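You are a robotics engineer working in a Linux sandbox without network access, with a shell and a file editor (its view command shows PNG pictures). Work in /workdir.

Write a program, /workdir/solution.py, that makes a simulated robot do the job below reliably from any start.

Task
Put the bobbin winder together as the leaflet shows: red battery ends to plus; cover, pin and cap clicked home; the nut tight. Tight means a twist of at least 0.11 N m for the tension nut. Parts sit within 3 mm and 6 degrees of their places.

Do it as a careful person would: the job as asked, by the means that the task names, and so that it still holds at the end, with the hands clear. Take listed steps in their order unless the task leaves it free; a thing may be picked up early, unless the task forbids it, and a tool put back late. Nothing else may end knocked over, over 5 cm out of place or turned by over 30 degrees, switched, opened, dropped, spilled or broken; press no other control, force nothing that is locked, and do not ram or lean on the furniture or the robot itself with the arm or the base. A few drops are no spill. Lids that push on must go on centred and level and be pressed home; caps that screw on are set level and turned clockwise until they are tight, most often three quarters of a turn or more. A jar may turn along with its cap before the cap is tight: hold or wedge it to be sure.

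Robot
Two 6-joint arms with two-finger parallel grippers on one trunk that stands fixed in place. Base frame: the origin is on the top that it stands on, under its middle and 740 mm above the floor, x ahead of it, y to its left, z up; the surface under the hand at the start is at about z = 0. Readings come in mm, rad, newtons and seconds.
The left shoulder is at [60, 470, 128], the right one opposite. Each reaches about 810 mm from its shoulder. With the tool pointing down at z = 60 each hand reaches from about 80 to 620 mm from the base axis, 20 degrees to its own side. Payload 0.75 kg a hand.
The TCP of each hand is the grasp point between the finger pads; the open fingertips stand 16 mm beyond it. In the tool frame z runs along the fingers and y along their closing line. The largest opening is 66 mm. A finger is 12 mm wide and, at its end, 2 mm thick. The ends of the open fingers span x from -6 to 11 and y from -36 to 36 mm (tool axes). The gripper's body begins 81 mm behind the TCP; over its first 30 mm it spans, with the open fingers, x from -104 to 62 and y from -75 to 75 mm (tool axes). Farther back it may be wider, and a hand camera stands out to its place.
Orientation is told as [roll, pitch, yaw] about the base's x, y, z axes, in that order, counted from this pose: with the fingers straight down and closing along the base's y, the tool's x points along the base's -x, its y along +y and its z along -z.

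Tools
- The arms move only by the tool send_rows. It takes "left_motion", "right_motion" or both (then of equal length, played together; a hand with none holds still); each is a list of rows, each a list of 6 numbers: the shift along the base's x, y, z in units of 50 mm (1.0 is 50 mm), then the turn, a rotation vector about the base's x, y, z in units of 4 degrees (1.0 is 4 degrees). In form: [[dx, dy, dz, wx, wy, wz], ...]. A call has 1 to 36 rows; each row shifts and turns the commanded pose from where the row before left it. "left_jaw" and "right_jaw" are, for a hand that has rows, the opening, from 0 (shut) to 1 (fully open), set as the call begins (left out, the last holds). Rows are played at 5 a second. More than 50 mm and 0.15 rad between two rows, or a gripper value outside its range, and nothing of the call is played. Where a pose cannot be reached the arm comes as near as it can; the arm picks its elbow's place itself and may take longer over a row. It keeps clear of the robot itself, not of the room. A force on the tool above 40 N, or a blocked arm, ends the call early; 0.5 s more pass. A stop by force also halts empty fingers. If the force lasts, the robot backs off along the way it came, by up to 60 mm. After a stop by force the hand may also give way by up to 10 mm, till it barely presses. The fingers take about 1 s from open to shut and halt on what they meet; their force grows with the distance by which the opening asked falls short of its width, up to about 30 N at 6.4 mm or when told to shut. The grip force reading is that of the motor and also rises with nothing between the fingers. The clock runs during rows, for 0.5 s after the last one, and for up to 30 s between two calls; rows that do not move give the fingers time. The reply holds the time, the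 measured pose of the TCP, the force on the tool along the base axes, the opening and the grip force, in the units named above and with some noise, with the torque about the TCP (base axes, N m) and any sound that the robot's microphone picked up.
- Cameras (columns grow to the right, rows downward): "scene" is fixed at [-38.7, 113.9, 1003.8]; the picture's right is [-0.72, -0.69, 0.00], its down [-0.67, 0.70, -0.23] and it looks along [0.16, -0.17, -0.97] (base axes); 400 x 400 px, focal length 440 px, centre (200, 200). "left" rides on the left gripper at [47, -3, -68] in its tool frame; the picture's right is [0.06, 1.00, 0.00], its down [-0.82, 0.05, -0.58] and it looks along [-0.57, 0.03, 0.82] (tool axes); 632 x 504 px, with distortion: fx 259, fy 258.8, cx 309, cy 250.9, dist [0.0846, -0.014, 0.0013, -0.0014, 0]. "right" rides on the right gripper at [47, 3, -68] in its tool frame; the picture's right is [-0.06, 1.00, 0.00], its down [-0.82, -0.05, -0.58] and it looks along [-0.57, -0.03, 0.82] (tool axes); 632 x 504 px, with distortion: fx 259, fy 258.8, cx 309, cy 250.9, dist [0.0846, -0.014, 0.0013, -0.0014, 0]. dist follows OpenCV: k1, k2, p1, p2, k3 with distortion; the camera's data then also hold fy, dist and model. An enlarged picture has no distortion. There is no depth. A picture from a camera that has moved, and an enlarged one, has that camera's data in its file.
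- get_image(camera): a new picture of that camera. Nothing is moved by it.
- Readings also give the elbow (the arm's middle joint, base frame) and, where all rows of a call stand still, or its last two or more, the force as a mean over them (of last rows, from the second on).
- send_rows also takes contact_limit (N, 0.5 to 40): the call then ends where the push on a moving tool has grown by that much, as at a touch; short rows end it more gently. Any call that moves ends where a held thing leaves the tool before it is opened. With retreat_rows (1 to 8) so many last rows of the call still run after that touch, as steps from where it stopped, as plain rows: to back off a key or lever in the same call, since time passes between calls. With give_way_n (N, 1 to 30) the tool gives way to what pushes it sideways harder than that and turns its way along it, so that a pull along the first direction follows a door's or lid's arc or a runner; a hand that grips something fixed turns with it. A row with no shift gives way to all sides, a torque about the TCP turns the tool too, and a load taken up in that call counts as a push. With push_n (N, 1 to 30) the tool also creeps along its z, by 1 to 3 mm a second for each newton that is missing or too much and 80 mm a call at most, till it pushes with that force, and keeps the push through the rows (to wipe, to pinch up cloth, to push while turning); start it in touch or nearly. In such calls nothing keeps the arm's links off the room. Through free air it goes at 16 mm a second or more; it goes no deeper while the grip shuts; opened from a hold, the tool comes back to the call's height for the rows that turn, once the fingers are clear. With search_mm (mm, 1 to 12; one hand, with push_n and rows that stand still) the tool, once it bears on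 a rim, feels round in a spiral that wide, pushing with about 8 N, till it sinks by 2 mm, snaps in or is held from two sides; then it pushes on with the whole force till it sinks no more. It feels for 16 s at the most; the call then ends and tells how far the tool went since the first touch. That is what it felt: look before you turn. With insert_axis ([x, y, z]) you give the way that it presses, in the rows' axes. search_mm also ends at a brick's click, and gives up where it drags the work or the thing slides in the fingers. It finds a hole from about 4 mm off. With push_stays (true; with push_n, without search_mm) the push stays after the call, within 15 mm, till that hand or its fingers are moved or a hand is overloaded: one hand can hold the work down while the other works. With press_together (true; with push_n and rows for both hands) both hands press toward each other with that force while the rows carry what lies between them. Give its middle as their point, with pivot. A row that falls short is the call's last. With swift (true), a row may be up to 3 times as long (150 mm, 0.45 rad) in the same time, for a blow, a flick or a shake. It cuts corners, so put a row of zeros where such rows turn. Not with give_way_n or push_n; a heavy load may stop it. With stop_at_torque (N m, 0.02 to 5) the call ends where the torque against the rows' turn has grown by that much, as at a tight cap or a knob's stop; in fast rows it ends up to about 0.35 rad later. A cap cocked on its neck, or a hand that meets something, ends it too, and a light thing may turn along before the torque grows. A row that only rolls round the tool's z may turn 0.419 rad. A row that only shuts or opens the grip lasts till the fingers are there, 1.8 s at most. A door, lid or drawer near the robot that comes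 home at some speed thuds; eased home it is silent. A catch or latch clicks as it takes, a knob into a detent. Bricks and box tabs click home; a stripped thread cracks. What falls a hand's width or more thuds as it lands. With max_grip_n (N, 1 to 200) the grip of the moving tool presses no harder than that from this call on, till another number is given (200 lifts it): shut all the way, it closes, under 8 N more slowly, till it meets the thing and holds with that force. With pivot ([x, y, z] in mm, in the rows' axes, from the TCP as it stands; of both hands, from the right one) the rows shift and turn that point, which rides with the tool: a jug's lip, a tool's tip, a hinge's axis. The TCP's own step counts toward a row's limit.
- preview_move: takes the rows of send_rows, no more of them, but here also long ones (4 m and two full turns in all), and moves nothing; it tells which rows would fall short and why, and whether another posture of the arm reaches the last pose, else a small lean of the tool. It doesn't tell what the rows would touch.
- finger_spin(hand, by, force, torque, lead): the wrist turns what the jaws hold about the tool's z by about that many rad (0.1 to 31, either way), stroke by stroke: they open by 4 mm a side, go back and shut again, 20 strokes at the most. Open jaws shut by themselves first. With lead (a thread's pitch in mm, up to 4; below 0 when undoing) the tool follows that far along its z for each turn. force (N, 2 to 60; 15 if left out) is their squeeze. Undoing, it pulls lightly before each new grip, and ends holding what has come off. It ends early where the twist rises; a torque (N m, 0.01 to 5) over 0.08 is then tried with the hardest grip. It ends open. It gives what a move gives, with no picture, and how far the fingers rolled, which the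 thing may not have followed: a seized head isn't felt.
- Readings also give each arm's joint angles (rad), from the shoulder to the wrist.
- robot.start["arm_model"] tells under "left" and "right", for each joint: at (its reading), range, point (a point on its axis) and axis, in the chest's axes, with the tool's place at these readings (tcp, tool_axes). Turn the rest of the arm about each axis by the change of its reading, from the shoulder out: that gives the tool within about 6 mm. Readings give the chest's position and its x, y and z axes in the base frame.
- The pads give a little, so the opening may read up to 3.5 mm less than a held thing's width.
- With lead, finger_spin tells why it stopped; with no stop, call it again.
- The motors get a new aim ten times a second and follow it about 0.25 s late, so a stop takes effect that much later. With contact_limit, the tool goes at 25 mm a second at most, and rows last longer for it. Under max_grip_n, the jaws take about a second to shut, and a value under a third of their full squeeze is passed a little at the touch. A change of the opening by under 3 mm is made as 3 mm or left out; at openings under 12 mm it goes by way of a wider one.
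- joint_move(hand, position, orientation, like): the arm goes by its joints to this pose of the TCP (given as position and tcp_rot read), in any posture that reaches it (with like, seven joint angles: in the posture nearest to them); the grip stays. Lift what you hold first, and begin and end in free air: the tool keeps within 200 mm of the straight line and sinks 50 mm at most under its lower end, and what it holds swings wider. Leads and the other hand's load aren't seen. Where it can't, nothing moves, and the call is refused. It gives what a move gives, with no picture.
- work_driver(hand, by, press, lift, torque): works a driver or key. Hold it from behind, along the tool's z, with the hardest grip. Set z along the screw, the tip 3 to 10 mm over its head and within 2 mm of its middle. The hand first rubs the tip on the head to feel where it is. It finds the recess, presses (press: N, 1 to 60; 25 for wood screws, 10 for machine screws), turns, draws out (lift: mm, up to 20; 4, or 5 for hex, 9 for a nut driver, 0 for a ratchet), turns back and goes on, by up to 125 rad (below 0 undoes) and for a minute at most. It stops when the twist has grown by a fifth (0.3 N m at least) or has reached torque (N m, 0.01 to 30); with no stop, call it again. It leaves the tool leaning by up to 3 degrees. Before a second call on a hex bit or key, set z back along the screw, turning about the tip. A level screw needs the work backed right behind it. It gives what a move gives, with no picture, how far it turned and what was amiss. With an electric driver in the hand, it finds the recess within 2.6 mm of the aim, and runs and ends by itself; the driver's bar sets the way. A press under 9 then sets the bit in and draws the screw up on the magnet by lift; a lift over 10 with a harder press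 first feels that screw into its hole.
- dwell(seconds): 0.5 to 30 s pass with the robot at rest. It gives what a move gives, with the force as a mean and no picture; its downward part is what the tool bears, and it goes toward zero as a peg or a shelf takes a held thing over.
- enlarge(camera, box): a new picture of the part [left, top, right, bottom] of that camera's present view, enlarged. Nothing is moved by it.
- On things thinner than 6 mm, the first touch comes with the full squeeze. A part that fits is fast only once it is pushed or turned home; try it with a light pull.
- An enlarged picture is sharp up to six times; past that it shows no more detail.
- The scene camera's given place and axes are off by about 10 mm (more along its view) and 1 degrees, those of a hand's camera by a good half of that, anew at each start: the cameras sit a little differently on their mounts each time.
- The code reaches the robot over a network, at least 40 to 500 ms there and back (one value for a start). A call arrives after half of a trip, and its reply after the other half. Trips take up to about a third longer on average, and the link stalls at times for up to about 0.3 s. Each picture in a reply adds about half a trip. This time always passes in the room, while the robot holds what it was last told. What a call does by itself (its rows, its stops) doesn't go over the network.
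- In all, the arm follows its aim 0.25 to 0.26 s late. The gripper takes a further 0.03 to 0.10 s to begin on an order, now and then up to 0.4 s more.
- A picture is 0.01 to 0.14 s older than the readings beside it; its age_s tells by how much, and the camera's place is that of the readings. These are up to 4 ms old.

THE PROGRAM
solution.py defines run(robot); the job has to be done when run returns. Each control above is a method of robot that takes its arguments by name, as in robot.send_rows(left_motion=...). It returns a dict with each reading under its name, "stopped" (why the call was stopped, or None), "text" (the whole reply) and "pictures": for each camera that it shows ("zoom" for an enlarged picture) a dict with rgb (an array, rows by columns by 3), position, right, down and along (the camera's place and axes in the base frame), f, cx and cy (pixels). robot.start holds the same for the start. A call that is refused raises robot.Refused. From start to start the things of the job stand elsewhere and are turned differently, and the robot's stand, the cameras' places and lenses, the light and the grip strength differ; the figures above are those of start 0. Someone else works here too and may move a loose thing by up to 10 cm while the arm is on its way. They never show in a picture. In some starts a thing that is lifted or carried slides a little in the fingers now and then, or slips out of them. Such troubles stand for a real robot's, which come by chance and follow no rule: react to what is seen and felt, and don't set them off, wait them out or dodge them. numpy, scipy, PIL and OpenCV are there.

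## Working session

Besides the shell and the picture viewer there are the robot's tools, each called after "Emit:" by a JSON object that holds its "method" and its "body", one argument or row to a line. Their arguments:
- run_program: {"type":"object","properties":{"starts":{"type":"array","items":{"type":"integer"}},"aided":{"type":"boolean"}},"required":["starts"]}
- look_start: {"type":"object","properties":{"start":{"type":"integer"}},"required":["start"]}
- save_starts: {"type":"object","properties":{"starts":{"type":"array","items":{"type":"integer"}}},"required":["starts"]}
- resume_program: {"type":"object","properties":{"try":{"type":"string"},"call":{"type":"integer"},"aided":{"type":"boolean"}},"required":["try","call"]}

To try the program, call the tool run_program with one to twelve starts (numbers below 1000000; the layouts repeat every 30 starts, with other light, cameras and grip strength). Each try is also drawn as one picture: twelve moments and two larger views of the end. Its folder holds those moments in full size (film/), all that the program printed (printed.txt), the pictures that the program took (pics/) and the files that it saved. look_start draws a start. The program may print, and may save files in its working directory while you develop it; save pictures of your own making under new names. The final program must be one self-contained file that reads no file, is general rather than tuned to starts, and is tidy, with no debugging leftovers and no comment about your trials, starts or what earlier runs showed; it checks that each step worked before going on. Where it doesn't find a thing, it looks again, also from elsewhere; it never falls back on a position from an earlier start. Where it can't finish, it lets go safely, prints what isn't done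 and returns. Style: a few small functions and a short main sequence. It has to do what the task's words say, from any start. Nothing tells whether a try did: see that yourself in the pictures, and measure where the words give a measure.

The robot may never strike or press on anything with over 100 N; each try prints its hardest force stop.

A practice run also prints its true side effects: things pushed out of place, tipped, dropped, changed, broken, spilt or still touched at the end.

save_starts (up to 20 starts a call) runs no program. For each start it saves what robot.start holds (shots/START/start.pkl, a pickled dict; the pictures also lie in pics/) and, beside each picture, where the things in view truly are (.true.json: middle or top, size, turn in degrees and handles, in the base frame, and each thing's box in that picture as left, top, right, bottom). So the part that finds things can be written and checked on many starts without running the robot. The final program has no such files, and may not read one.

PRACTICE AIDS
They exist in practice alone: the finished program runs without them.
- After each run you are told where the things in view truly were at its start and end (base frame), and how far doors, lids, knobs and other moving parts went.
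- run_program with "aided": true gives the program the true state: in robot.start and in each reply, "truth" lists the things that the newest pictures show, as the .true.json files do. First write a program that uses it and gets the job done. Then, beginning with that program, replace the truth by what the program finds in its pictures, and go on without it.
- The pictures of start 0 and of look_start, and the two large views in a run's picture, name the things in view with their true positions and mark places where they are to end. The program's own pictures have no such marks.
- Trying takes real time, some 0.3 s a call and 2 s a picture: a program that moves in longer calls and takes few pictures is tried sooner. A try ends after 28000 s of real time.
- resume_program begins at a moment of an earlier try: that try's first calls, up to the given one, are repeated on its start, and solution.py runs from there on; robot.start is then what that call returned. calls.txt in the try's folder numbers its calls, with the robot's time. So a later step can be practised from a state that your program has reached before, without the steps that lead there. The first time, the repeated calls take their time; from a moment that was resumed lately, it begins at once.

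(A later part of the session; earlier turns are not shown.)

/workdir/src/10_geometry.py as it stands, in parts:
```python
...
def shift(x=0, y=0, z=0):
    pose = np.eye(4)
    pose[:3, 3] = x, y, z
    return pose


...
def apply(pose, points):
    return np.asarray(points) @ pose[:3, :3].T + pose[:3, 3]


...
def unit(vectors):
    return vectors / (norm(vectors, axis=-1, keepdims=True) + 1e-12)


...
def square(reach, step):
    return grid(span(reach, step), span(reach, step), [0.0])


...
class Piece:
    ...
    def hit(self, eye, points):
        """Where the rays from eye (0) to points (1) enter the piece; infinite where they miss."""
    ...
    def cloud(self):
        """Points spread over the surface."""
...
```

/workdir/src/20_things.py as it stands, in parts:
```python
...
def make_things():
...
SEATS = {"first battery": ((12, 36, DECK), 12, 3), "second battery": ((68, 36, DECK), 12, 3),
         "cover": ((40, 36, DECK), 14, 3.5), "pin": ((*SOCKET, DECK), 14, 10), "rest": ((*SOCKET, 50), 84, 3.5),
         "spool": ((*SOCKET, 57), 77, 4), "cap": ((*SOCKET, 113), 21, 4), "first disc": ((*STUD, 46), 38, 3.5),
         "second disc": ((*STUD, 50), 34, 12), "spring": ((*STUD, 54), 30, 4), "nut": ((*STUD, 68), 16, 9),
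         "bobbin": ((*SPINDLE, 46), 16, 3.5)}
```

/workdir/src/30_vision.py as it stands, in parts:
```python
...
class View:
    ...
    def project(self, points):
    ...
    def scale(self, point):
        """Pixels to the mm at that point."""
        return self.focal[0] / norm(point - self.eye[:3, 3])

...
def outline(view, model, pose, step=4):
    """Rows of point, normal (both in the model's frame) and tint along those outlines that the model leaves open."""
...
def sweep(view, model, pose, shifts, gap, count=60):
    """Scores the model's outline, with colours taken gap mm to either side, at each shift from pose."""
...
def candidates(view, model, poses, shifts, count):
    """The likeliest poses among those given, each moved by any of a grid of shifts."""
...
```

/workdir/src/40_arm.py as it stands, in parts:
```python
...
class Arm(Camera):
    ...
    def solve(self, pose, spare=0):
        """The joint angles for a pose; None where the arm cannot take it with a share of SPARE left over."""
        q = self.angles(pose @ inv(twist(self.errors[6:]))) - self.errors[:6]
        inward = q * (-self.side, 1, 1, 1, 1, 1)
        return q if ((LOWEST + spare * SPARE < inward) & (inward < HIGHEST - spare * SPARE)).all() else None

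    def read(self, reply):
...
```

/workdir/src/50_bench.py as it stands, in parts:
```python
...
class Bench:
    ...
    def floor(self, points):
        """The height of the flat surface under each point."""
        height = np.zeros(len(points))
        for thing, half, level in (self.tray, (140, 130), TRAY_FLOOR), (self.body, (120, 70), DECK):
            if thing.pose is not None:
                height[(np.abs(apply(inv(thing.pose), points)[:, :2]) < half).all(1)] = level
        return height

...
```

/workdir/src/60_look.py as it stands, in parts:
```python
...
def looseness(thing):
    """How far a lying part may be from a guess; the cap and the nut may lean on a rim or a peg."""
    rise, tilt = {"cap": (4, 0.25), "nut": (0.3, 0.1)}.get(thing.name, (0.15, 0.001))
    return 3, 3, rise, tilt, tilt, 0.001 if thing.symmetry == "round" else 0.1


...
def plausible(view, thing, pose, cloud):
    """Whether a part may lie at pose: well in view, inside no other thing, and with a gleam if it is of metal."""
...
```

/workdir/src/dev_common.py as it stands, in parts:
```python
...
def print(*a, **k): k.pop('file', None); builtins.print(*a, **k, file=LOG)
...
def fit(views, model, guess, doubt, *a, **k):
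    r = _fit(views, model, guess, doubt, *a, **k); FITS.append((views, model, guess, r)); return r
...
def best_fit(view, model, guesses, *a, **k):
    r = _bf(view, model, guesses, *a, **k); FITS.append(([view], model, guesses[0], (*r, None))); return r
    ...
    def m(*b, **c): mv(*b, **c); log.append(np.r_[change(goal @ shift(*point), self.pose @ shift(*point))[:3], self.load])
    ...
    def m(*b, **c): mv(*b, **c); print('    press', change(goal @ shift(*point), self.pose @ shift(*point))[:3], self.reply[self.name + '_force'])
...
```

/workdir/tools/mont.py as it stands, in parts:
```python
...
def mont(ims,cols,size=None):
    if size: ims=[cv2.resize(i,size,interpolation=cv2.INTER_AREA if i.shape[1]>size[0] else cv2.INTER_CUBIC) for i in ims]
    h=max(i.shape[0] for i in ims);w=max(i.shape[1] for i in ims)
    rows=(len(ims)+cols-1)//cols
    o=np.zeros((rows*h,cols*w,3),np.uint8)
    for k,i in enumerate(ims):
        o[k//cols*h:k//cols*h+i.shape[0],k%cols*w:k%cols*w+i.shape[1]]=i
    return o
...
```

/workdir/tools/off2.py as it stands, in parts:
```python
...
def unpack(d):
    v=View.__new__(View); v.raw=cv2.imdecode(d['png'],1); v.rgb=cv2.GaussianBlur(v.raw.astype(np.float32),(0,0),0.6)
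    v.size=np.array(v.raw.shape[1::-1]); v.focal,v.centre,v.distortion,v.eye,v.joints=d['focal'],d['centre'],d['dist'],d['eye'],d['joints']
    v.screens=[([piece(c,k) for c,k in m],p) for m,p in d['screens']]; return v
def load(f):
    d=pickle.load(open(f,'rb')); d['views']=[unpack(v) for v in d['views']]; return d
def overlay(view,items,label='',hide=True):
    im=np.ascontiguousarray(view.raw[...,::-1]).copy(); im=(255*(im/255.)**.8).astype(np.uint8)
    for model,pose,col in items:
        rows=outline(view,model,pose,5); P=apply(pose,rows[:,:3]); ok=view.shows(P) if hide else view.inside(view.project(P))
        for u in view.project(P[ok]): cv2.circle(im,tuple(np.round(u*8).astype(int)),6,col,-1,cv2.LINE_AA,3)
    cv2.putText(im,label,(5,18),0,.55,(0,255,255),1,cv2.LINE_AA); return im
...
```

Emit:
{"method": "run_program", "body": {
  "starts": [42,43,44,45],
  "aided": true
}}

```text
start 42: the program ran to its end; ended at 1020 s after 698 calls; force stops 0; side effects: none; picture: runs/029_start42/film.png
truly, at the start (base frame, mm): bobbin winder body middle [236.0, 201.0, 42.0], turned -172.0 degrees; battery middle [209.0, -50.0, 15.0], turned 163.0 degrees; battery middle [154.0, -50.0, 15.0], turned 163.0 degrees; spool rest middle [334.0, -105.0, 19.0], turned -90.0 degrees; piecing thread spool middle [357.0, -377.0, 28.0], turned 26.0 degrees; tension disc middle [269.0, -40.0, 18.0], turned -90.0 degrees; tension disc middle [269.0, -90.0, 18.0], turned -90.0 degrees; tension spring middle [229.0, -116.0, 15.0], turned 116.0 degrees; large bobbin middle [269.0, -240.0, 20.0], turned -90.0 degrees; battery cover middle [179.0, -190.0, 18.0], turned -90.0 degrees; spool pin middle [334.0, -240.0, 57.0], turned -90.0 degrees; spool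 cap middle [327.0, -11.0, 18.0], turned -53.0 degrees; tension nut middle [230.0, -189.0, 16.0], turned -69.0 degrees; bobbin winder leaflet middle [522.0, 37.0, 133.0], turned -88.0 degrees; grey parts tray middle [244.0, -140.0, 13.0], turned -90.0 degrees
truly, at the end (base frame, mm): bobbin winder body middle [236.0, 201.0, 42.0], turned -172.0 degrees; spool rest middle [316.0, 202.0, 54.0], turned -82.0 degrees; piecing thread spool middle [317.0, 203.0, 85.0], turned 168.0 degrees; tension disc middle [236.0, 236.0, 48.0], turned -22.0 degrees; tension disc middle [236.0, 235.0, 52.0], turned -52.0 degrees; large bobbin middle [269.0, -240.0, 20.0], turned -90.0 degrees; battery cover middle [201.0, 160.0, 46.0], turned -172.0 degrees; spool pin middle [316.0, 203.0, 85.0], turned -67.0 degrees; spool cap middle [317.0, 202.0, 121.0], turned 164.0 degrees; tension nut middle [230.0, -189.0, 16.0], turned -69.0 degrees; grey parts tray middle [244.0, -140.0, 13.0], turned -90.0 degrees; bobbin winder leaflet middle [522.0, 37.0, 133.0], turned -88.0 degrees
529s c309 the pin is not where it was
934s c557 the spring is not where it was
951s c583 the spring cannot be gripped where it seems to be
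951s c698 the spring could not be fitted

start 43: the program ran to its end; ended at 1175 s after 733 calls; force stops 0; side effects: none; picture: runs/029_start43/film.png
truly, at the start (base frame, mm): bobbin winder body middle [184.0, 179.0, 42.0], turned -179.0 degrees; battery middle [214.0, -59.0, 15.0], turned 140.0 degrees; battery middle [159.0, -60.0, 15.0], turned 140.0 degrees; spool rest middle [340.0, -111.0, 19.0], turned -89.0 degrees; piecing thread spool middle [4.0, -113.0, 28.0], turned -155.0 degrees; tension disc middle [274.0, -48.0, 18.0], turned -89.0 degrees; tension disc middle [275.0, -98.0, 18.0], turned -89.0 degrees; large bobbin middle [278.0, -248.0, 20.0], turned -89.0 degrees; battery cover middle [212.0, -216.0, 18.0], turned -113.0 degrees; spool pin middle [343.0, -246.0, 57.0], turned -89.0 degrees; spool cap middle [365.0, 85.0, 8.0], turned 2.0 degrees; tension nut middle [277.0, -198.0, 16.0], turned -89.0 degrees; bobbin winder leaflet middle [517.0, 70.0, 133.0], turned -93.0 degrees; grey parts tray middle [251.0, -148.0, 13.0], turned -89.0 degrees
truly, at the end (base frame, mm): bobbin winder body middle [184.0, 180.0, 42.0], turned -179.0 degrees; spool rest middle [263.0, 170.0, 54.0], turned -74.0 degrees; piecing thread spool middle [264.0, 171.0, 85.0], turned 177.0 degrees; large bobbin middle [108.0, 212.0, 52.0], turned 166.0 degrees; battery cover middle [144.0, 143.0, 46.0], turned 1.0 degrees; spool cap middle [264.0, 171.0, 121.0], turned 48.0 degrees; tension nut middle [188.0, 214.0, 75.0], turned 127.0 degrees; grey parts tray middle [250.0, -147.0, 13.0], turned -88.0 degrees; bobbin winder leaflet middle [517.0, 70.0, 133.0], turned -93.0 degrees
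264s c152 the left arm cannot go straight there

start 44: the program ran to its end; ended at 1628 s after 926 calls; force stops 0; side effects: none; picture: runs/029_start44/film.png
truly, at the start (base frame, mm): bobbin winder body middle [115.0, 215.0, 42.0], turned 83.0 degrees; battery middle [159.0, -50.0, 15.0], turned 166.0 degrees; battery middle [104.0, -50.0, 15.0], turned 166.0 degrees; spool rest middle [284.0, -105.0, 19.0], turned -90.0 degrees; piecing thread spool middle [-21.0, -93.0, 28.0], turned 91.0 degrees; tension disc middle [219.0, -40.0, 18.0], turned -90.0 degrees; tension disc middle [219.0, -90.0, 18.0], turned -90.0 degrees; tension spring middle [219.0, -140.0, 15.0], turned -90.0 degrees; large bobbin middle [219.0, -240.0, 20.0], turned -90.0 degrees; battery cover middle [284.0, -367.0, 10.0], turned 167.0 degrees; spool pin middle [284.0, -240.0, 57.0], turned -90.0 degrees; spool cap middle [320.0, -184.0, 19.0], turned -158.0 degrees; tension nut middle [153.0, -171.0, 16.0], turned 19.0 degrees; bobbin winder leaflet middle [459.0, -32.0, 133.0], turned -90.0 degrees; grey parts tray middle [194.0, -140.0, 13.0], turned -90.0 degrees
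truly, at the end (base frame, mm): bobbin winder body middle [189.0, 208.0, 42.0], turned 104.0 degrees; spool rest middle [199.0, 128.0, 54.0], turned 89.0 degrees; piecing thread spool middle [199.0, 128.0, 85.0], turned 29.0 degrees; tension disc middle [224.0, 212.0, 52.0], turned 119.0 degrees; large bobbin middle [205.0, 290.0, 52.0], turned 163.0 degrees; battery cover middle [145.0, 239.0, 46.0], turned 104.0 degrees; spool cap middle [199.0, 128.0, 121.0], turned 141.0 degrees; tension nut middle [224.0, 212.0, 75.0], turned 177.0 degrees; grey parts tray middle [194.0, -139.0, 13.0], turned -90.0 degrees; bobbin winder leaflet middle [459.0, -32.0, 133.0], turned -90.0 degrees
452s c249 the left arm cannot go straight there
458s c250 the cover cannot be brought there as it is held
525s c280 the cover has moved

start 45: the program ran to its end; ended at 1461 s after 801 calls; force stops 0; side effects: none; picture: runs/029_start45/film.png
truly, at the start (base frame, mm): bobbin winder body middle [143.0, 203.0, 42.0], turned -94.0 degrees; battery middle [164.0, -70.0, 15.0], turned 167.0 degrees; battery middle [110.0, -79.0, 15.0], turned 167.0 degrees; spool rest middle [296.0, -104.0, 19.0], turned -81.0 degrees; piecing thread spool middle [292.0, -168.0, 36.0], turned -9.0 degrees; tension disc middle [222.0, -51.0, 18.0], turned -81.0 degrees; tension disc middle [230.0, -100.0, 18.0], turned -81.0 degrees; tension spring middle [187.0, -185.0, 15.0], turned -68.0 degrees; large bobbin middle [254.0, -248.0, 20.0], turned -81.0 degrees; battery cover middle [133.0, -183.0, 18.0], turned -93.0 degrees; spool pin middle [318.0, -238.0, 57.0], turned -81.0 degrees; spool cap middle [294.0, 105.0, 8.0], turned 32.0 degrees; tension nut middle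 [190.0, -132.0, 16.0], turned -78.0 degrees; bobbin winder leaflet middle [479.0, 20.0, 133.0], turned -90.0 degrees; grey parts tray middle [213.0, -153.0, 13.0], turned -81.0 degrees
truly, at the end (base frame, mm): bobbin winder body middle [178.0, 207.0, 42.0], turned -98.0 degrees; spool rest middle [198.0, 284.0, 54.0], turned 142.0 degrees; piecing thread spool middle [198.0, 284.0, 85.0], turned 12.0 degrees; tension disc middle [145.0, 216.0, 48.0], turned -37.0 degrees; tension disc middle [145.0, 216.0, 52.0], turned -23.0 degrees; tension spring middle [144.0, 216.0, 61.0], turned -8.0 degrees; large bobbin middle [134.0, 137.0, 52.0], turned 22.0 degrees; battery cover middle [208.0, 162.0, 46.0], turned 82.0 degrees; spool cap middle [199.0, 284.0, 121.0], turned 38.0 degrees; tension nut middle [145.0, 216.0, 75.0], turned -110.0 degrees; grey parts tray middle [213.0, -152.0, 13.0], turned -81.0 degrees; bobbin winder leaflet middle [479.0, 20.0, 133.0], turned -90.0 degrees
```

```bash
cd /workdir; grep -n -E "spring" runs/029_start42/log.txt | cut -c1-200 | head -20; tail -32 runs/029_start42/log.txt | cut -c1-260; grep -n -B8 -A6 "pin is not where" runs/029_start42/log.txt | cut -c1-200 | head -40
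```

```text
28:  [024] measure s spring q=0.12 s=0.8 at (268.4,-144.1,8) tilt 0.0 d=(0,-0.8,0,0,0,0)
34:  [030] measure s spring q=0.34 s=1.0 at (-37.5,-154,0) tilt 0.0 d=(0.5,-0.5,0,0,0,0)
35:  [031] measure s spring q=0.56 s=1.0 at (-6.4,-171.7,0) tilt 0.0 d=(-0.3,-1.8,0,0,0,0)
36:search_small scene [('first battery', [210.0, -53.0, 8.0]), ('second battery', [155.0, -54.0, 8.0]), ('cover', [179.0, -193.0, 8.0]), ('pin', [334.0, -245.0, 8.0]), ('rest', [335.0, -109.0, 15.0]),
204:-- advance spring call 552 t=919
205:take relay right spring 10.9 lean 45 t=919 cpu=83
206:  [085] measure r spring q=0.00 s=1.0 at (-6,-172.2,0) tilt 0.0 d=(0.4,-0.4,0,0,0,0)
207:SETBACK the spring is not where it was
208:Trying again: the spring is not where it was.
209:  [086] measure s spring q=0.15 s=0.8 at (268.2,-143.9,8) tilt 0.0 d=(-0.2,-1,0,0,0,0)
210:  [087] measure s spring q=0.50 s=1.0 at (-40.9,-158,0) tilt 0.0 d=(-3.8,-4.6,0,0,0,0)
211:search_small scene [('spring', [-41.0, -158.0, 0.0])] t=951 cpu=88 call=583
212:-- advance spring call 583 t=951
213:SETBACK the spring cannot be gripped where it seems to be
214:Trying again: the spring cannot be gripped where it seems to be.
215:  [088] measure s spring q=0.15 s=0.8 at (268.2,-143.9,8) tilt 0.0 d=(-0.2,-1,0,0,0,0)
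216:  [089] measure s spring q=0.43 s=1.0 at (-41.7,-159.2,0) tilt 0.0 d=(-4.7,-5.8,0,0,0,0)
217:search_small scene [('spring', [-42.0, -159.0, 0.0])] t=951 cpu=92 call=605
218:-- advance spring call 605 t=951
219:SETBACK the spring cannot be gripped where it seems to be
  [090] measure s spring q=0.12 s=0.8 at (268.3,-143.9,8) tilt 0.0 d=(-0.2,-0.9,0,0,0,0)
  [091] measure s spring q=0.40 s=1.0 at (107.5,-159.9,0) tilt 0.0 d=(0.2,-6.2,0,0,0,0)
search_small scene [('spring', [108.0, -160.0, 0.0])] t=951 cpu=97 call=627
-- advance spring call 627 t=951
SETBACK the spring cannot be gripped where it seems to be
Trying again: the spring cannot be gripped where it seems to be.
  [092] measure s spring q=0.15 s=0.8 at (268.3,-143.9,8) tilt 0.0 d=(-0.2,-0.9,0,0,0,0)
  [093] measure s spring q=0.33 s=1.0 at (-40.5,-168,0) tilt 0.0 d=(1.7,-0.4,0,0,0,0)
  [094] measure s spring q=0.34 s=1.0 at (106.6,-180.8,0) tilt 0.0 d=(-1.4,3.1,0,0,0,0)
  [095] measure s spring q=0.51 s=1.0 at (-40.2,-154.5,0) tilt 0.0 d=(5.7,-3.8,0,0,0,0)
search_small scene [('spring', [-40.0, -155.0, -0.0])] t=951 cpu=102 call=651
-- advance spring call 651 t=951
SETBACK the spring cannot be gripped where it seems to be
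Trying again: the spring cannot be gripped where it seems to be.
  [096] measure s spring q=0.15 s=0.8 at (268.2,-143.9,8) tilt 0.0 d=(-0.3,-1,0,0,0,0)
  [097] measure s spring q=0.33 s=1.0 at (-40.8,-167.3,0) tilt 0.0 d=(1.4,0.2,0,0,0,0)
  [098] measure s spring q=0.35 s=1.0 at (-38,-142.1,0) tilt 0.0 d=(-2.6,1.1,0,0,0,0)
  [099] measure s spring q=0.40 s=1.0 at (106.6,-173.7,0) tilt 0.0 d=(-0.9,-0.1,0,0,0,0)
search_small scene [('spring', [107.0, -174.0, -0.0])] t=951 cpu=107 call=675
-- advance spring call 675 t=951
SETBACK the spring cannot be gripped where it seems to be
Trying again: the spring cannot be gripped where it seems to be.
  [100] measure s spring q=0.15 s=0.8 at (268.2,-143.9,8) tilt 0.0 d=(-0.3,-1,0,0,0,0)
  [101] measure s spring q=0.37 s=1.0 at (-39.1,-166.6,0) tilt 0.0 d=(2.7,1,0,0,0,0)
  [102] measure s spring q=0.42 s=1.0 at (-40.9,-148.5,0) tilt 0.0 d=(-5.8,-5.4,0,0,0,0)
search_small scene [('spring', [-41.0, -149.0, -0.0])] t=951 cpu=112 call=698
-- advance spring call 698 t=951
SETBACK the spring cannot be gripped where it seems to be
Trying again: the spring cannot be gripped where it seems to be.
SETBACK the spring could not be fitted
Stopped: the spring could not be fitted. Not fitted: spring, nut, bobbin
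  real 1586 cpu 112 sim 951.3 {'send_rows': (390, 1085), 'joint_move': (53, 61), 'get_image': (25, 43), 'enlarge': (230, 277)}
110--- advance pin call 277 t=474
111-    width 6.1 7.4 28.3
112-  [051] measure_held r pin q=0.93 s=0.8 at (242.3,36,98.6) tilt 0.3 d=(0.8,-0.2,3.1,-0.1,-0.3,0)
113-  [052] measure r spool q=0.68 s=0.9 at (243,35.6,0) tilt 0.0 d=(-1,-0.8,0,0,0,0)
114-    lower r (-0.4,-0.1,60.9|1) (-0.1,1.4,56.8|3) (-0.0,1.2,55.0|1) (-0.1,0.8,54.6|-3) (-0.1,1.2,53.5|1) (-0.4,0.4,47.4|2) (-0.6,-0.6,38.4|2) (-0.6,-1.1,27.3|1) (-0.5,-0.8,17.0|2) (0.0,0.5,11.4|2) 
115--- advance pin call 304 t=515
116-take fit left pin 1.4 lean 0 t=515 cpu=63
117-  [053] measure l pin q=0.29 s=0.6 at (243.3,36.3,0) tilt 0.0 d=(0.6,-0.4,0,0,0,0)
118:SETBACK the pin is not where it was
119:Trying again: the pin is not where it was.
120-  [054] measure s pin q=0.12 s=0.9 at (328.2,-249.2,8) tilt 0.0 d=(4.6,-5.3,0,0,0,0)
121-  [055] measure s pin q=0.91 s=0.5 at (242.1,35.4,0) tilt 0.0 d=(0,1,0,0,0,0)
122-search_small scene [('pin', [242.0, 35.0, 0.0])] t=542 cpu=63 call=314
123--- advance pin call 314 t=542
124-take fit left pin 1.1 lean 0 t=542 cpu=63
125-  [056] measure l pin q=0.66 s=0.6 at (241.9,35.1,0.1) tilt 0.0 d=(-0.3,0.3,0,0,0,0)
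```

```bash
cd /workdir; grep real runs/029_start*/log.txt; cat > /tmp/h11.py <<'E'
exec(open('/workdir/tools/off2.py').read())
d='/workdir/runs/029_start42/'
ims=[cv2.imread(d+f'f{n:03d}.jpg') for n in (31,87,91,53)]
for f in sorted(glob.glob(d+'t0*.pkl'))[:14]:
    t=pickle.load(open(f,'rb'))
    if t['around'] is None: continue
    if np.abs(t['around'].mean(0)[:2]-(229,-116)).max()<93:
        v=unpack(t['view']); ims.append(overlay(v,[],f[-8:])); u=v.project(np.array([229.,-120,15])); print(f,u,v.scale(np.array([229.,-116,15])))
        ims.append(cv2.resize(cv2.getRectSubPix(overlay(v,[]),(80,80),(float(u[0]),float(u[1]))),(400,400),interpolation=cv2.INTER_CUBIC))
ims=[cv2.resize(i,(400,400)) for i in ims]
cv2.imwrite('/tmp/m.png',mont(ims,3))
E
python /tmp/h11.py
```

```text
runs/029_start42/log.txt:  real 1586 cpu 112 sim 951.3 {'send_rows': (390, 1085), 'joint_move': (53, 61), 'get_image': (25, 43), 'enlarge': (230, 277)}
runs/029_start43/log.txt:  real 1950 cpu 118 sim 1174.6 {'send_rows': (532, 1542), 'joint_move': (64, 68), 'get_image': (29, 43), 'enlarge': (108, 168)}
runs/029_start44/log.txt:  real 2550 cpu 163 sim 1628.3 {'send_rows': (695, 2054), 'joint_move': (80, 89), 'get_image': (33, 51), 'enlarge': (118, 186)}
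runs/029_start45/log.txt:  real 2307 cpu 136 sim 1461.2 {'send_rows': (571, 1795), 'joint_move': (72, 86), 'get_image': (31, 54), 'enlarge': (127, 227)}
/workdir/runs/029_start42/t010.pkl [254.74 135.39] 1.2599790783884035
```

View /tmp/m.png

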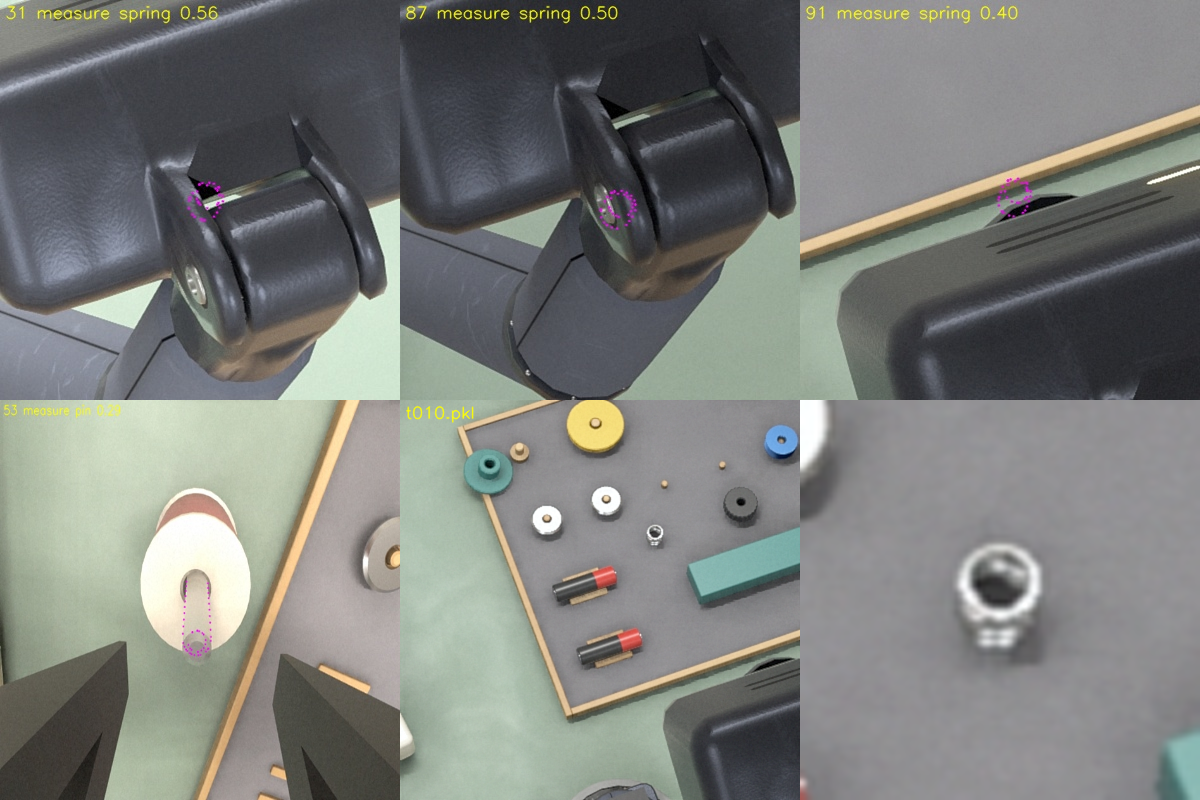

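```bash
cd /workdir; cat > /tmp/h12.py <<'E'
exec(open('/workdir/tools/off2.py').read())
t=pickle.load(open('/workdir/runs/029_start42/t010.pkl','rb')); v=unpack(t['view'])
class B(Bench):
    def __init__(s,marks):
        s.things=make_things(); s.body,s.tray,s.leaflet=(s.things[n] for n in('body','tray','leaflet')); s.parts=[s.things[n] for n in SEATS]
        class A: held=None
        s.left=s.right=A
        for n,p in marks: s.things[n].pose=p
b=B(t['marks']); th=b.things['spring']; middle=t['around'].mean(0)*(1,1,0); print(middle)
shifts=square(93,1.5); shifts[:,2]=b.floor(middle+shifts); cloud=b.cloud()
for g in candidates(v,th.model,[shift(*middle)],shifts,12):
    p,q,_=fit([v],th.model,g,looseness(th),(5,3,2)); print(g[:3,3],plausible(v,th,g,cloud),p[:3,3],round(q,2),plausible(v,th,p,cloud))
g=shift(229,-120,8); p,q=best_fit(v,th.model,[shift(*s)@g for s in square(3,1)],looseness(th),(5,3,2)); print(p[:3,3],q,plausible(v,th,p,cloud),sweep(v,th.model,p,square(1.5,.75),1.05).reshape(5,5))
print(np.sort(sweep(v,th.model,shift(*middle),shifts,1.05))[::-1][:200:10])
u=v.project(apply(p,(0,0,7))); im=cv2.resize(cv2.getRectSubPix(overlay(v,[]),(40,40),(float(u[0]),float(u[1]))),(480,480),interpolation=cv2.INTER_CUBIC)
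rows=outline(v,th.model,p,1)
for w in v.project(apply(p,rows[:,:3])): cv2.circle(im,tuple(np.round((w-u+20)*12-.5).astype(int)),2,(255,0,255),-1)
import json
im2=cv2.imread(sorted(glob.glob('/workdir/runs/029_start42/pics/*scene.png'))[1]); cv2.imwrite('/tmp/m.png',np.hstack([im,cv2.resize(im2,(480,480))]))
E
python /tmp/h12.py; ls runs/029_start42/pics | head -5
```

```text
[200. -60.   0.]
[ 230. -120.    8.] False [ 230. -120.    8.] 0 False
[206.  -34.5   8. ] False [206.09 -34.3    8.  ] 0.52 False
[150.5 -34.5   8. ] False [151.11 -34.69   8.  ] 0.69 False
[153.5 -55.5   8. ] False [153.5 -55.5   8. ] 0 False
[204.5 -55.5   8. ] False [205.07 -55.72   8.  ] 0.65 False
[153.5 -45.    8. ] False [153.5 -45.    8. ] 0 False
[209.  -46.5   8. ] False [209.86 -47.12   8.  ] 0.36 False
[260. -45.   8.] False [260.78 -44.7    8.  ] 0.42 False
[260.  -94.5   8. ] False [259.87 -93.6    8.  ] 0.39 False
[209.  -64.5   8. ] False [209.73 -65.64   8.  ] 0.65 False
[153.5 -64.5   8. ] False [153.5 -64.5   8. ] 0 False
[ 272.  -100.5    8. ] False [272.63 -98.83   8.  ] 0.39 False
[ 226. -123.    8.] 0 False [[0.07 0.06 0.08 0.11 0.11]
 [0.07 0.09 0.1  0.12 0.12]
 [0.06 0.09 0.1  0.12 0.13]
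 [0.07 0.09 0.1  0.12 0.14]
 [0.07 0.09 0.12 0.13 0.16]]
[0.21 0.16 0.15 0.15 0.14 0.14 0.14 0.14 0.14 0.13 0.13 0.13 0.13 0.13 0.13 0.13 0.13 0.13 0.12 0.12]
000_left.json
000_left.png
000_right.json
000_right.png
000_scene.json
```

View /tmp/m.png

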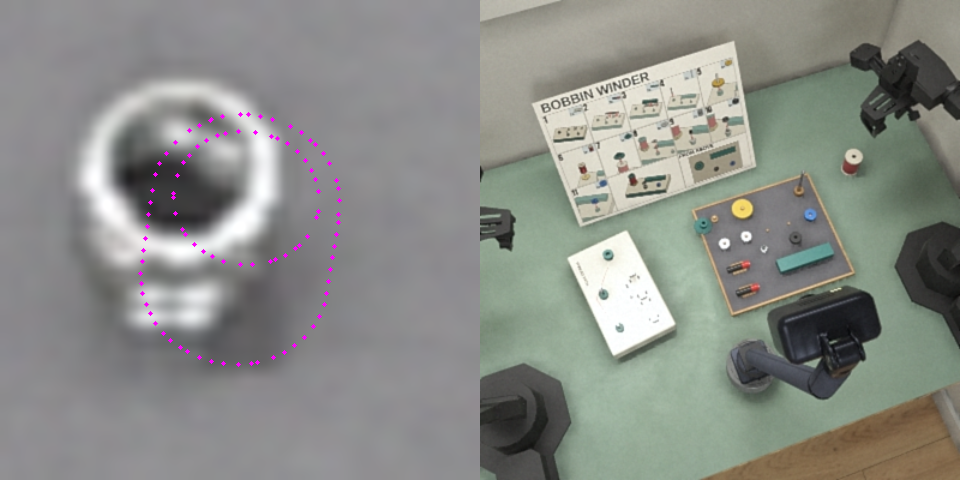

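```bash
cd /workdir; cat >> /tmp/h12.py <<'E'
g=shift(230,-120,8); P=apply(g,outline(v,th.model,g)[:,:3])
print(v.eye[:3,3])
for m,p in v.screens:
    for pc in m:
        h=pc.hit(apply(inv(p),v.eye[:3,3]),apply(inv(p),P))
        if (h<.999).any(): print(len(m),p[:3,3],pc.corners.min(0),pc.corners.max(0),h.min())
print([(n,None if p is None else p[:3,3].round()) for n,p in t['marks']])
E
python /tmp/h12.py | tail -5; grep -n "search_small\|measure s" runs/029_start42/log.txt | head -20 | cut -c1-330
```

```text
 [0.07 0.09 0.12 0.13 0.16]]
[0.21 0.16 0.15 0.15 0.14 0.14 0.14 0.14 0.14 0.13 0.13 0.13 0.13 0.13 0.13 0.13 0.13 0.13 0.12 0.12]
[-270.17  155.75 1327.06]
5 [0. 0. 0.] [-28. -28. 135.] [ 28.  28. 600.] 0.5514044503777552
[('body', array([239., 199.,   0.])), ('tray', array([ 244., -144.,    0.])), ('leaflet', array([523.,  32.,   0.])), ('first battery', array([210., -53.,   8.])), ('second battery', array([155., -54.,   8.])), ('cover', array([ 179., -193.,    8.])), ('pin', array([ 334., -245.,    8.])), ('rest', array([ 335., -109.,   15.])), ('spool', None), ('cap', None), ('first disc', array([270., -44.,  16.])), ('second disc', array([270., -94.,  16.])), ('spring', None), ('nut', None), ('bobbin', array([ 269., -245.,   14.]))]
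20:  [016] measure s first battery q=0.86 s=0.7 at (210,-53.4,8) tilt 0.0 d=(-0.3,0.2,0,0,0,0)
21:  [017] measure s second battery q=0.86 s=0.3 at (154.5,-54.2,8) tilt 0.0 d=(0.9,-0.3,0,0,0,-0.6)
22:  [018] measure s cover q=0.99 s=0.7 at (178.5,-193.2,8) tilt 0.0 d=(-0.3,-0.3,0,0,0,-0.1)
23:  [019] measure s pin q=0.79 s=0.8 at (334.1,-245.2,8) tilt 0.0 d=(0.6,0.6,0,0,0,0)
24:  [020] measure s rest q=0.95 s=1.0 at (335.3,-109.4,15) tilt 0.0 d=(-0.2,0.8,0,0,0,0)
25:  [021] measure s cap q=0.05 s=1.0 at (334,-45.3,14.4) tilt 10.3 d=(0.7,-0.9,-0.6,6.8,-7.8,0)
26:  [022] measure s first disc q=0.81 s=1.0 at (270.3,-43.8,16) tilt 0.0 d=(-0.3,0.4,0,0,0,0)
27:  [023] measure s second disc q=0.80 s=0.9 at (269.9,-94,16) tilt 0.0 d=(-0.1,0.4,0,0,0,0)
28:  [024] measure s spring q=0.12 s=0.8 at (268.4,-144.1,8) tilt 0.0 d=(0,-0.8,0,0,0,0)
29:  [025] measure s nut q=0.08 s=1.0 at (267.5,-192.9,8) tilt 2.1 d=(-1.2,-1.4,0,1.6,-1.3,0)
30:  [026] measure s bobbin q=0.96 s=1.0 at (268.9,-244.7,14) tilt 0.0 d=(0.5,0.5,0,0,0,0)
31:  [027] measure s nut q=0.91 s=1.0 at (230,-192.9,8) tilt 0.8 d=(0,0,0,-0.6,-0.8,0)
32:  [028] measure s cap q=0.69 s=1.0 at (327.5,-13.9,12.8) tilt 7.2 d=(-0.3,0.3,-0.8,0,0,0)
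33:  [029] measure s spool q=0.56 s=1.0 at (355.8,-383.3,0) tilt 0.0 d=(0.1,0.2,0,0,0,0)
34:  [030] measure s spring q=0.34 s=1.0 at (-37.5,-154,0) tilt 0.0 d=(0.5,-0.5,0,0,0,0)
35:  [031] measure s spring q=0.56 s=1.0 at (-6.4,-171.7,0) tilt 0.0 d=(-0.3,-1.8,0,0,0,0)
36:search_small scene [('first battery', [210.0, -53.0, 8.0]), ('second battery', [155.0, -54.0, 8.0]), ('cover', [179.0, -193.0, 8.0]), ('pin', [334.0, -245.0, 8.0]), ('rest', [335.0, -109.0, 15.0]), ('spool', [356.0, -383.0, -0.0]), ('cap', [328.0, -14.0, 13.0]), ('first disc', [270.0, -44.0, 16.0]), ('second disc', [270.0, -9
120:  [054] measure s pin q=0.12 s=0.9 at (328.2,-249.2,8) tilt 0.0 d=(4.6,-5.3,0,0,0,0)
121:  [055] measure s pin q=0.91 s=0.5 at (242.1,35.4,0) tilt 0.0 d=(0,1,0,0,0,0)
122:search_small scene [('pin', [242.0, 35.0, 0.0])] t=542 cpu=63 call=314
```

```bash
cd /workdir; cat > /tmp/h13.py <<'E'
exec(open('/workdir/tools/off2.py').read())
import json,os
ims=[]; L=[]
for s in sorted(glob.glob('/workdir/runs/028_start*')+glob.glob('/workdir/runs/029_start*')):
    fs=sorted(glob.glob(s+'/t*.pkl'))
    ts=[pickle.load(open(f,'rb')) for f in fs]
    ts=[t for t in ts if t['cam']=='scene' and t['around'] is None]
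    v=unpack(ts[-1]['view']); L.append((s[-2:],v)); print(s[-2:],v.eye[:3,3].round(),end='; ')
M=eval(sys.argv[1]) if len(sys.argv)>1 else []
for n,v in L[:16]:
    im=overlay(v,[]); u=v.project(np.array([0,0,250.])); k=2
    im=cv2.resize(cv2.getRectSubPix(im,(160,160),(float(u[0]),float(u[1]))),(320,320),interpolation=cv2.INTER_CUBIC)
    if not M:
      for z in range(0,700,100):
        w=(v.project(np.array([0,0,z*1.]))-u+80)*k; cv2.circle(im,tuple(w.astype(int)),2,(0,255,255),-1)
    for pc in M:
        w=(v.project(pc.corners)-u+80)*k; cv2.polylines(im,[cv2.convexHull(w.astype(np.int32))],True,(0,255,255),1)
    cv2.putText(im,n,(5,18),0,.55,(0,0,255),2); ims.append(im)
cv2.imwrite('/tmp/m.png',mont(ims,4))
E
python /tmp/h13.py
```

```text
30 [-267.  597.  623.]; 31 [-177. -209. 1429.]; 32 [-507.  626.  893.]; 33 [ -49.   42. 1022.]; 34 [-61.  77. 982.]; 35 [-138.  206. 1254.]; 36 [-149.  -30. 1336.]; 37 [ -61.   48. 1031.]; 38 [-569.  978.  536.]; 39 [-100.   62.  953.]; 40 [  82.  117. 1030.]; 41 [ 40. -24. 965.]; 42 [-270.  156. 1327.]; 43 [ -28. -151.  965.]; 44 [-119.  246. 1039.]; 45 [-195. -346.  832.]; 
```

View /tmp/m.png

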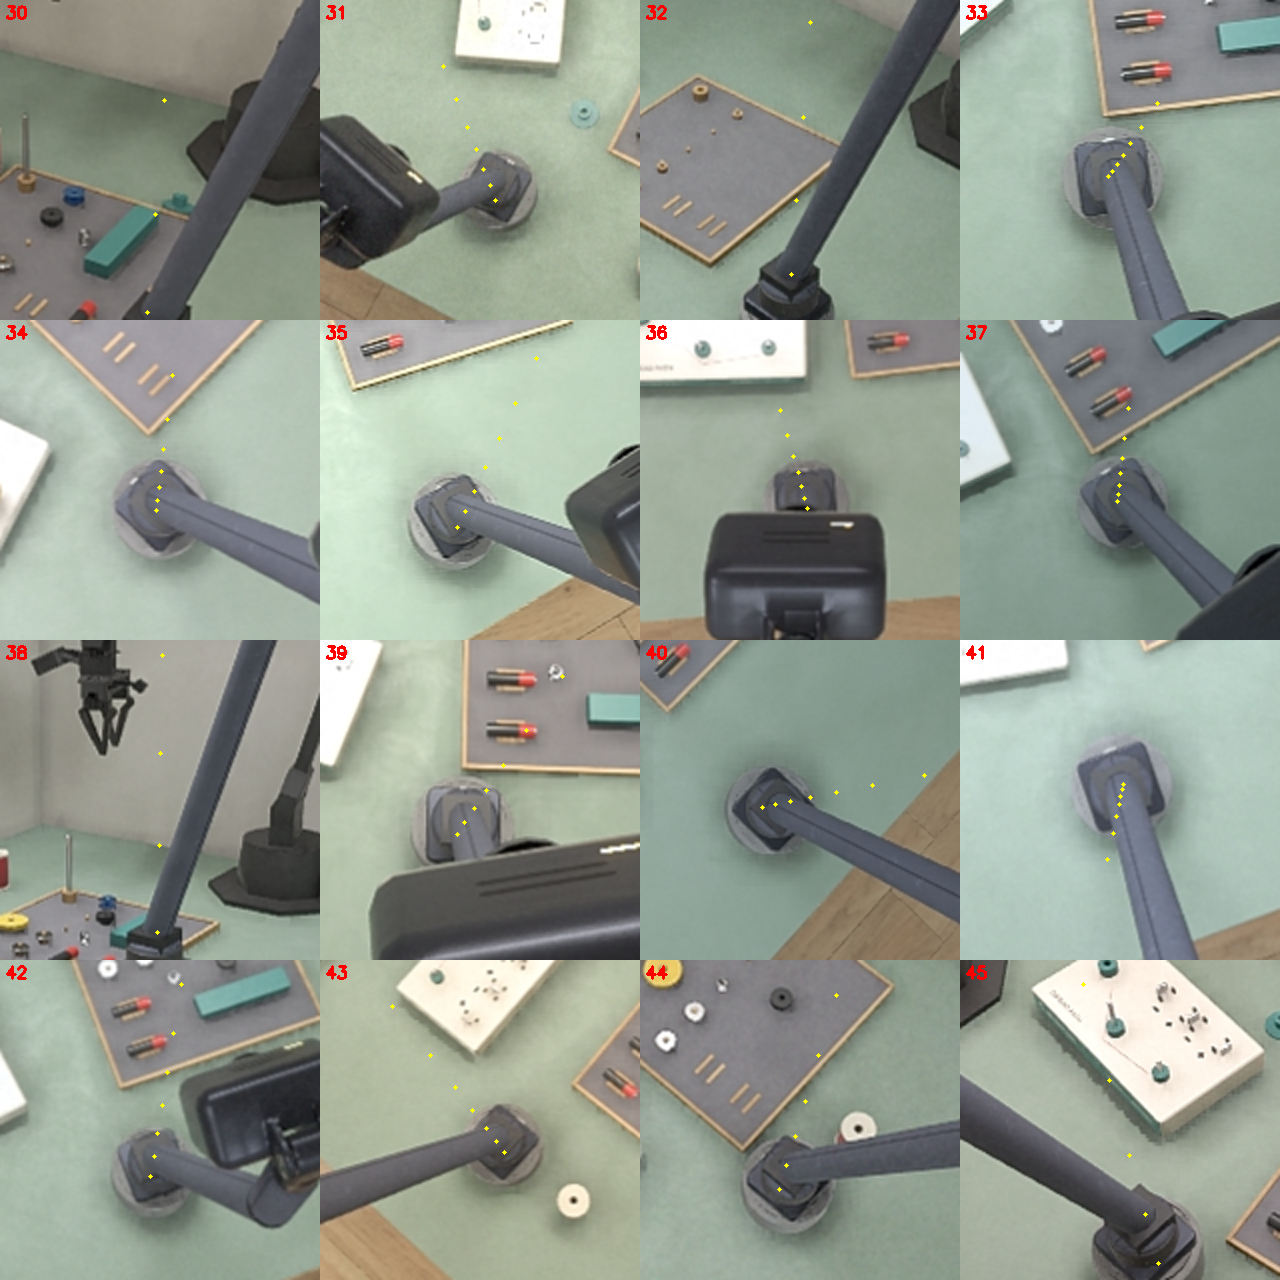

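```bash
cd /workdir; cat >> /tmp/h13.py <<'E'
V=dict(L); print()
def ray(n,x,y):
    v=V[n]; u=v.project(np.array([0,0,250.])); p=u+(np.array([x%320,y%320])/2-80); d=v.eye[:3,:3]@np.r_[(p-v.centre)/v.focal,1]; return v.eye[:3,3],d
def aty(n,x,y,Y=0):
    e,d=ray(n,x,y); return (e+d*(Y-e[1])/d[1]).round()
print(aty('38',160,925),aty('38',257,645),aty('32',795,250),aty('32',935,3),aty('30',175,290),aty('30',300,15),aty('42',275,1200),aty('45',1140,1210),aty('45',965,1110))
ims=[cv2.resize(overlay(V[n],[]),(600,600),interpolation=cv2.INTER_CUBIC) for n in ('31','35','36','39','42','34')]
for im,n in zip(ims,('31','35','36','39','42','34')):
    for pc in M: cv2.polylines(im,[cv2.convexHull((V[n].project(pc.corners)*1.5).astype(np.int32))],True,(0,255,255),1)
cv2.imwrite('/tmp/m2.png',mont(ims,3))
E
python /tmp/h13.py | tail -1
```

```text
[ -3.   0. 110.] [-103.    0.  416.] [ -2.   0. 136.] [-118.    0.  470.] [-23.   0. 134.] [-90.   0. 384.] [-165.    0.  604.] [ -4.   0. 114.] [-98.   0. 372.]
```

View /tmp/m2.png

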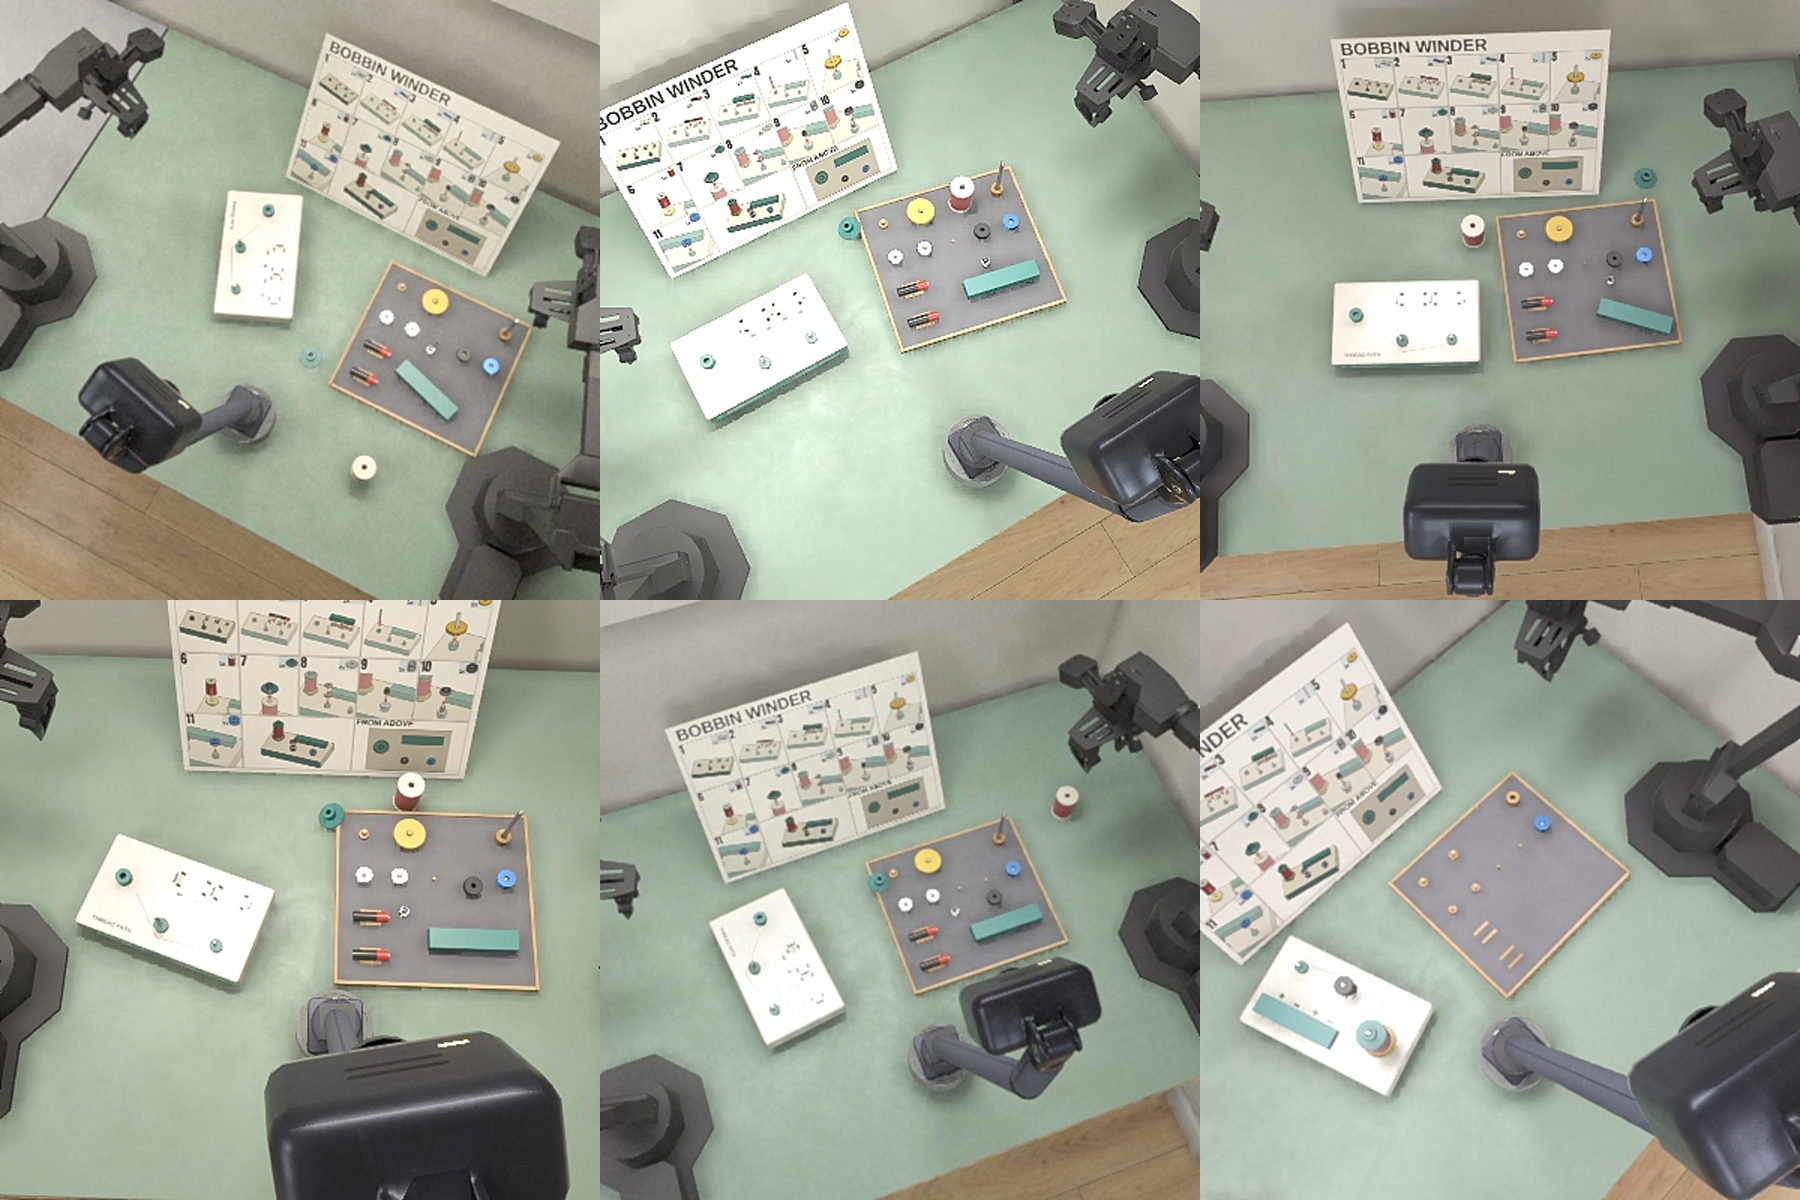

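```bash
cd /workdir; cat >> /tmp/h13.py <<'E'
def tri(o):
    A=np.zeros((3,3)); b=np.zeros(3)
    for n,x,y in o:
        v=V[n]; d=unit(v.eye[:3,:3]@np.r_[(np.array([x%600,y%600])/1.5-v.centre)/v.focal,1]); P=np.eye(3)-np.outer(d,d); A+=P; b+=P@v.eye[:3,3]
    return np.linalg.solve(A,b).round()
print('logo',tri([('31',183,404),('35',1146,383),('36',1515,470),('39',453,1043),('42',1047,962),('34',1763,990)]))
E
python /tmp/h13.py "[Piece(None,np.vstack([drum(None,24,100,101).corners,drum(None,24,620,621,-170).corners])),box(None,(-130,0,725),(100,104,90))]" | tail -1
```

```text
logo [-89. -33. 670.]
```

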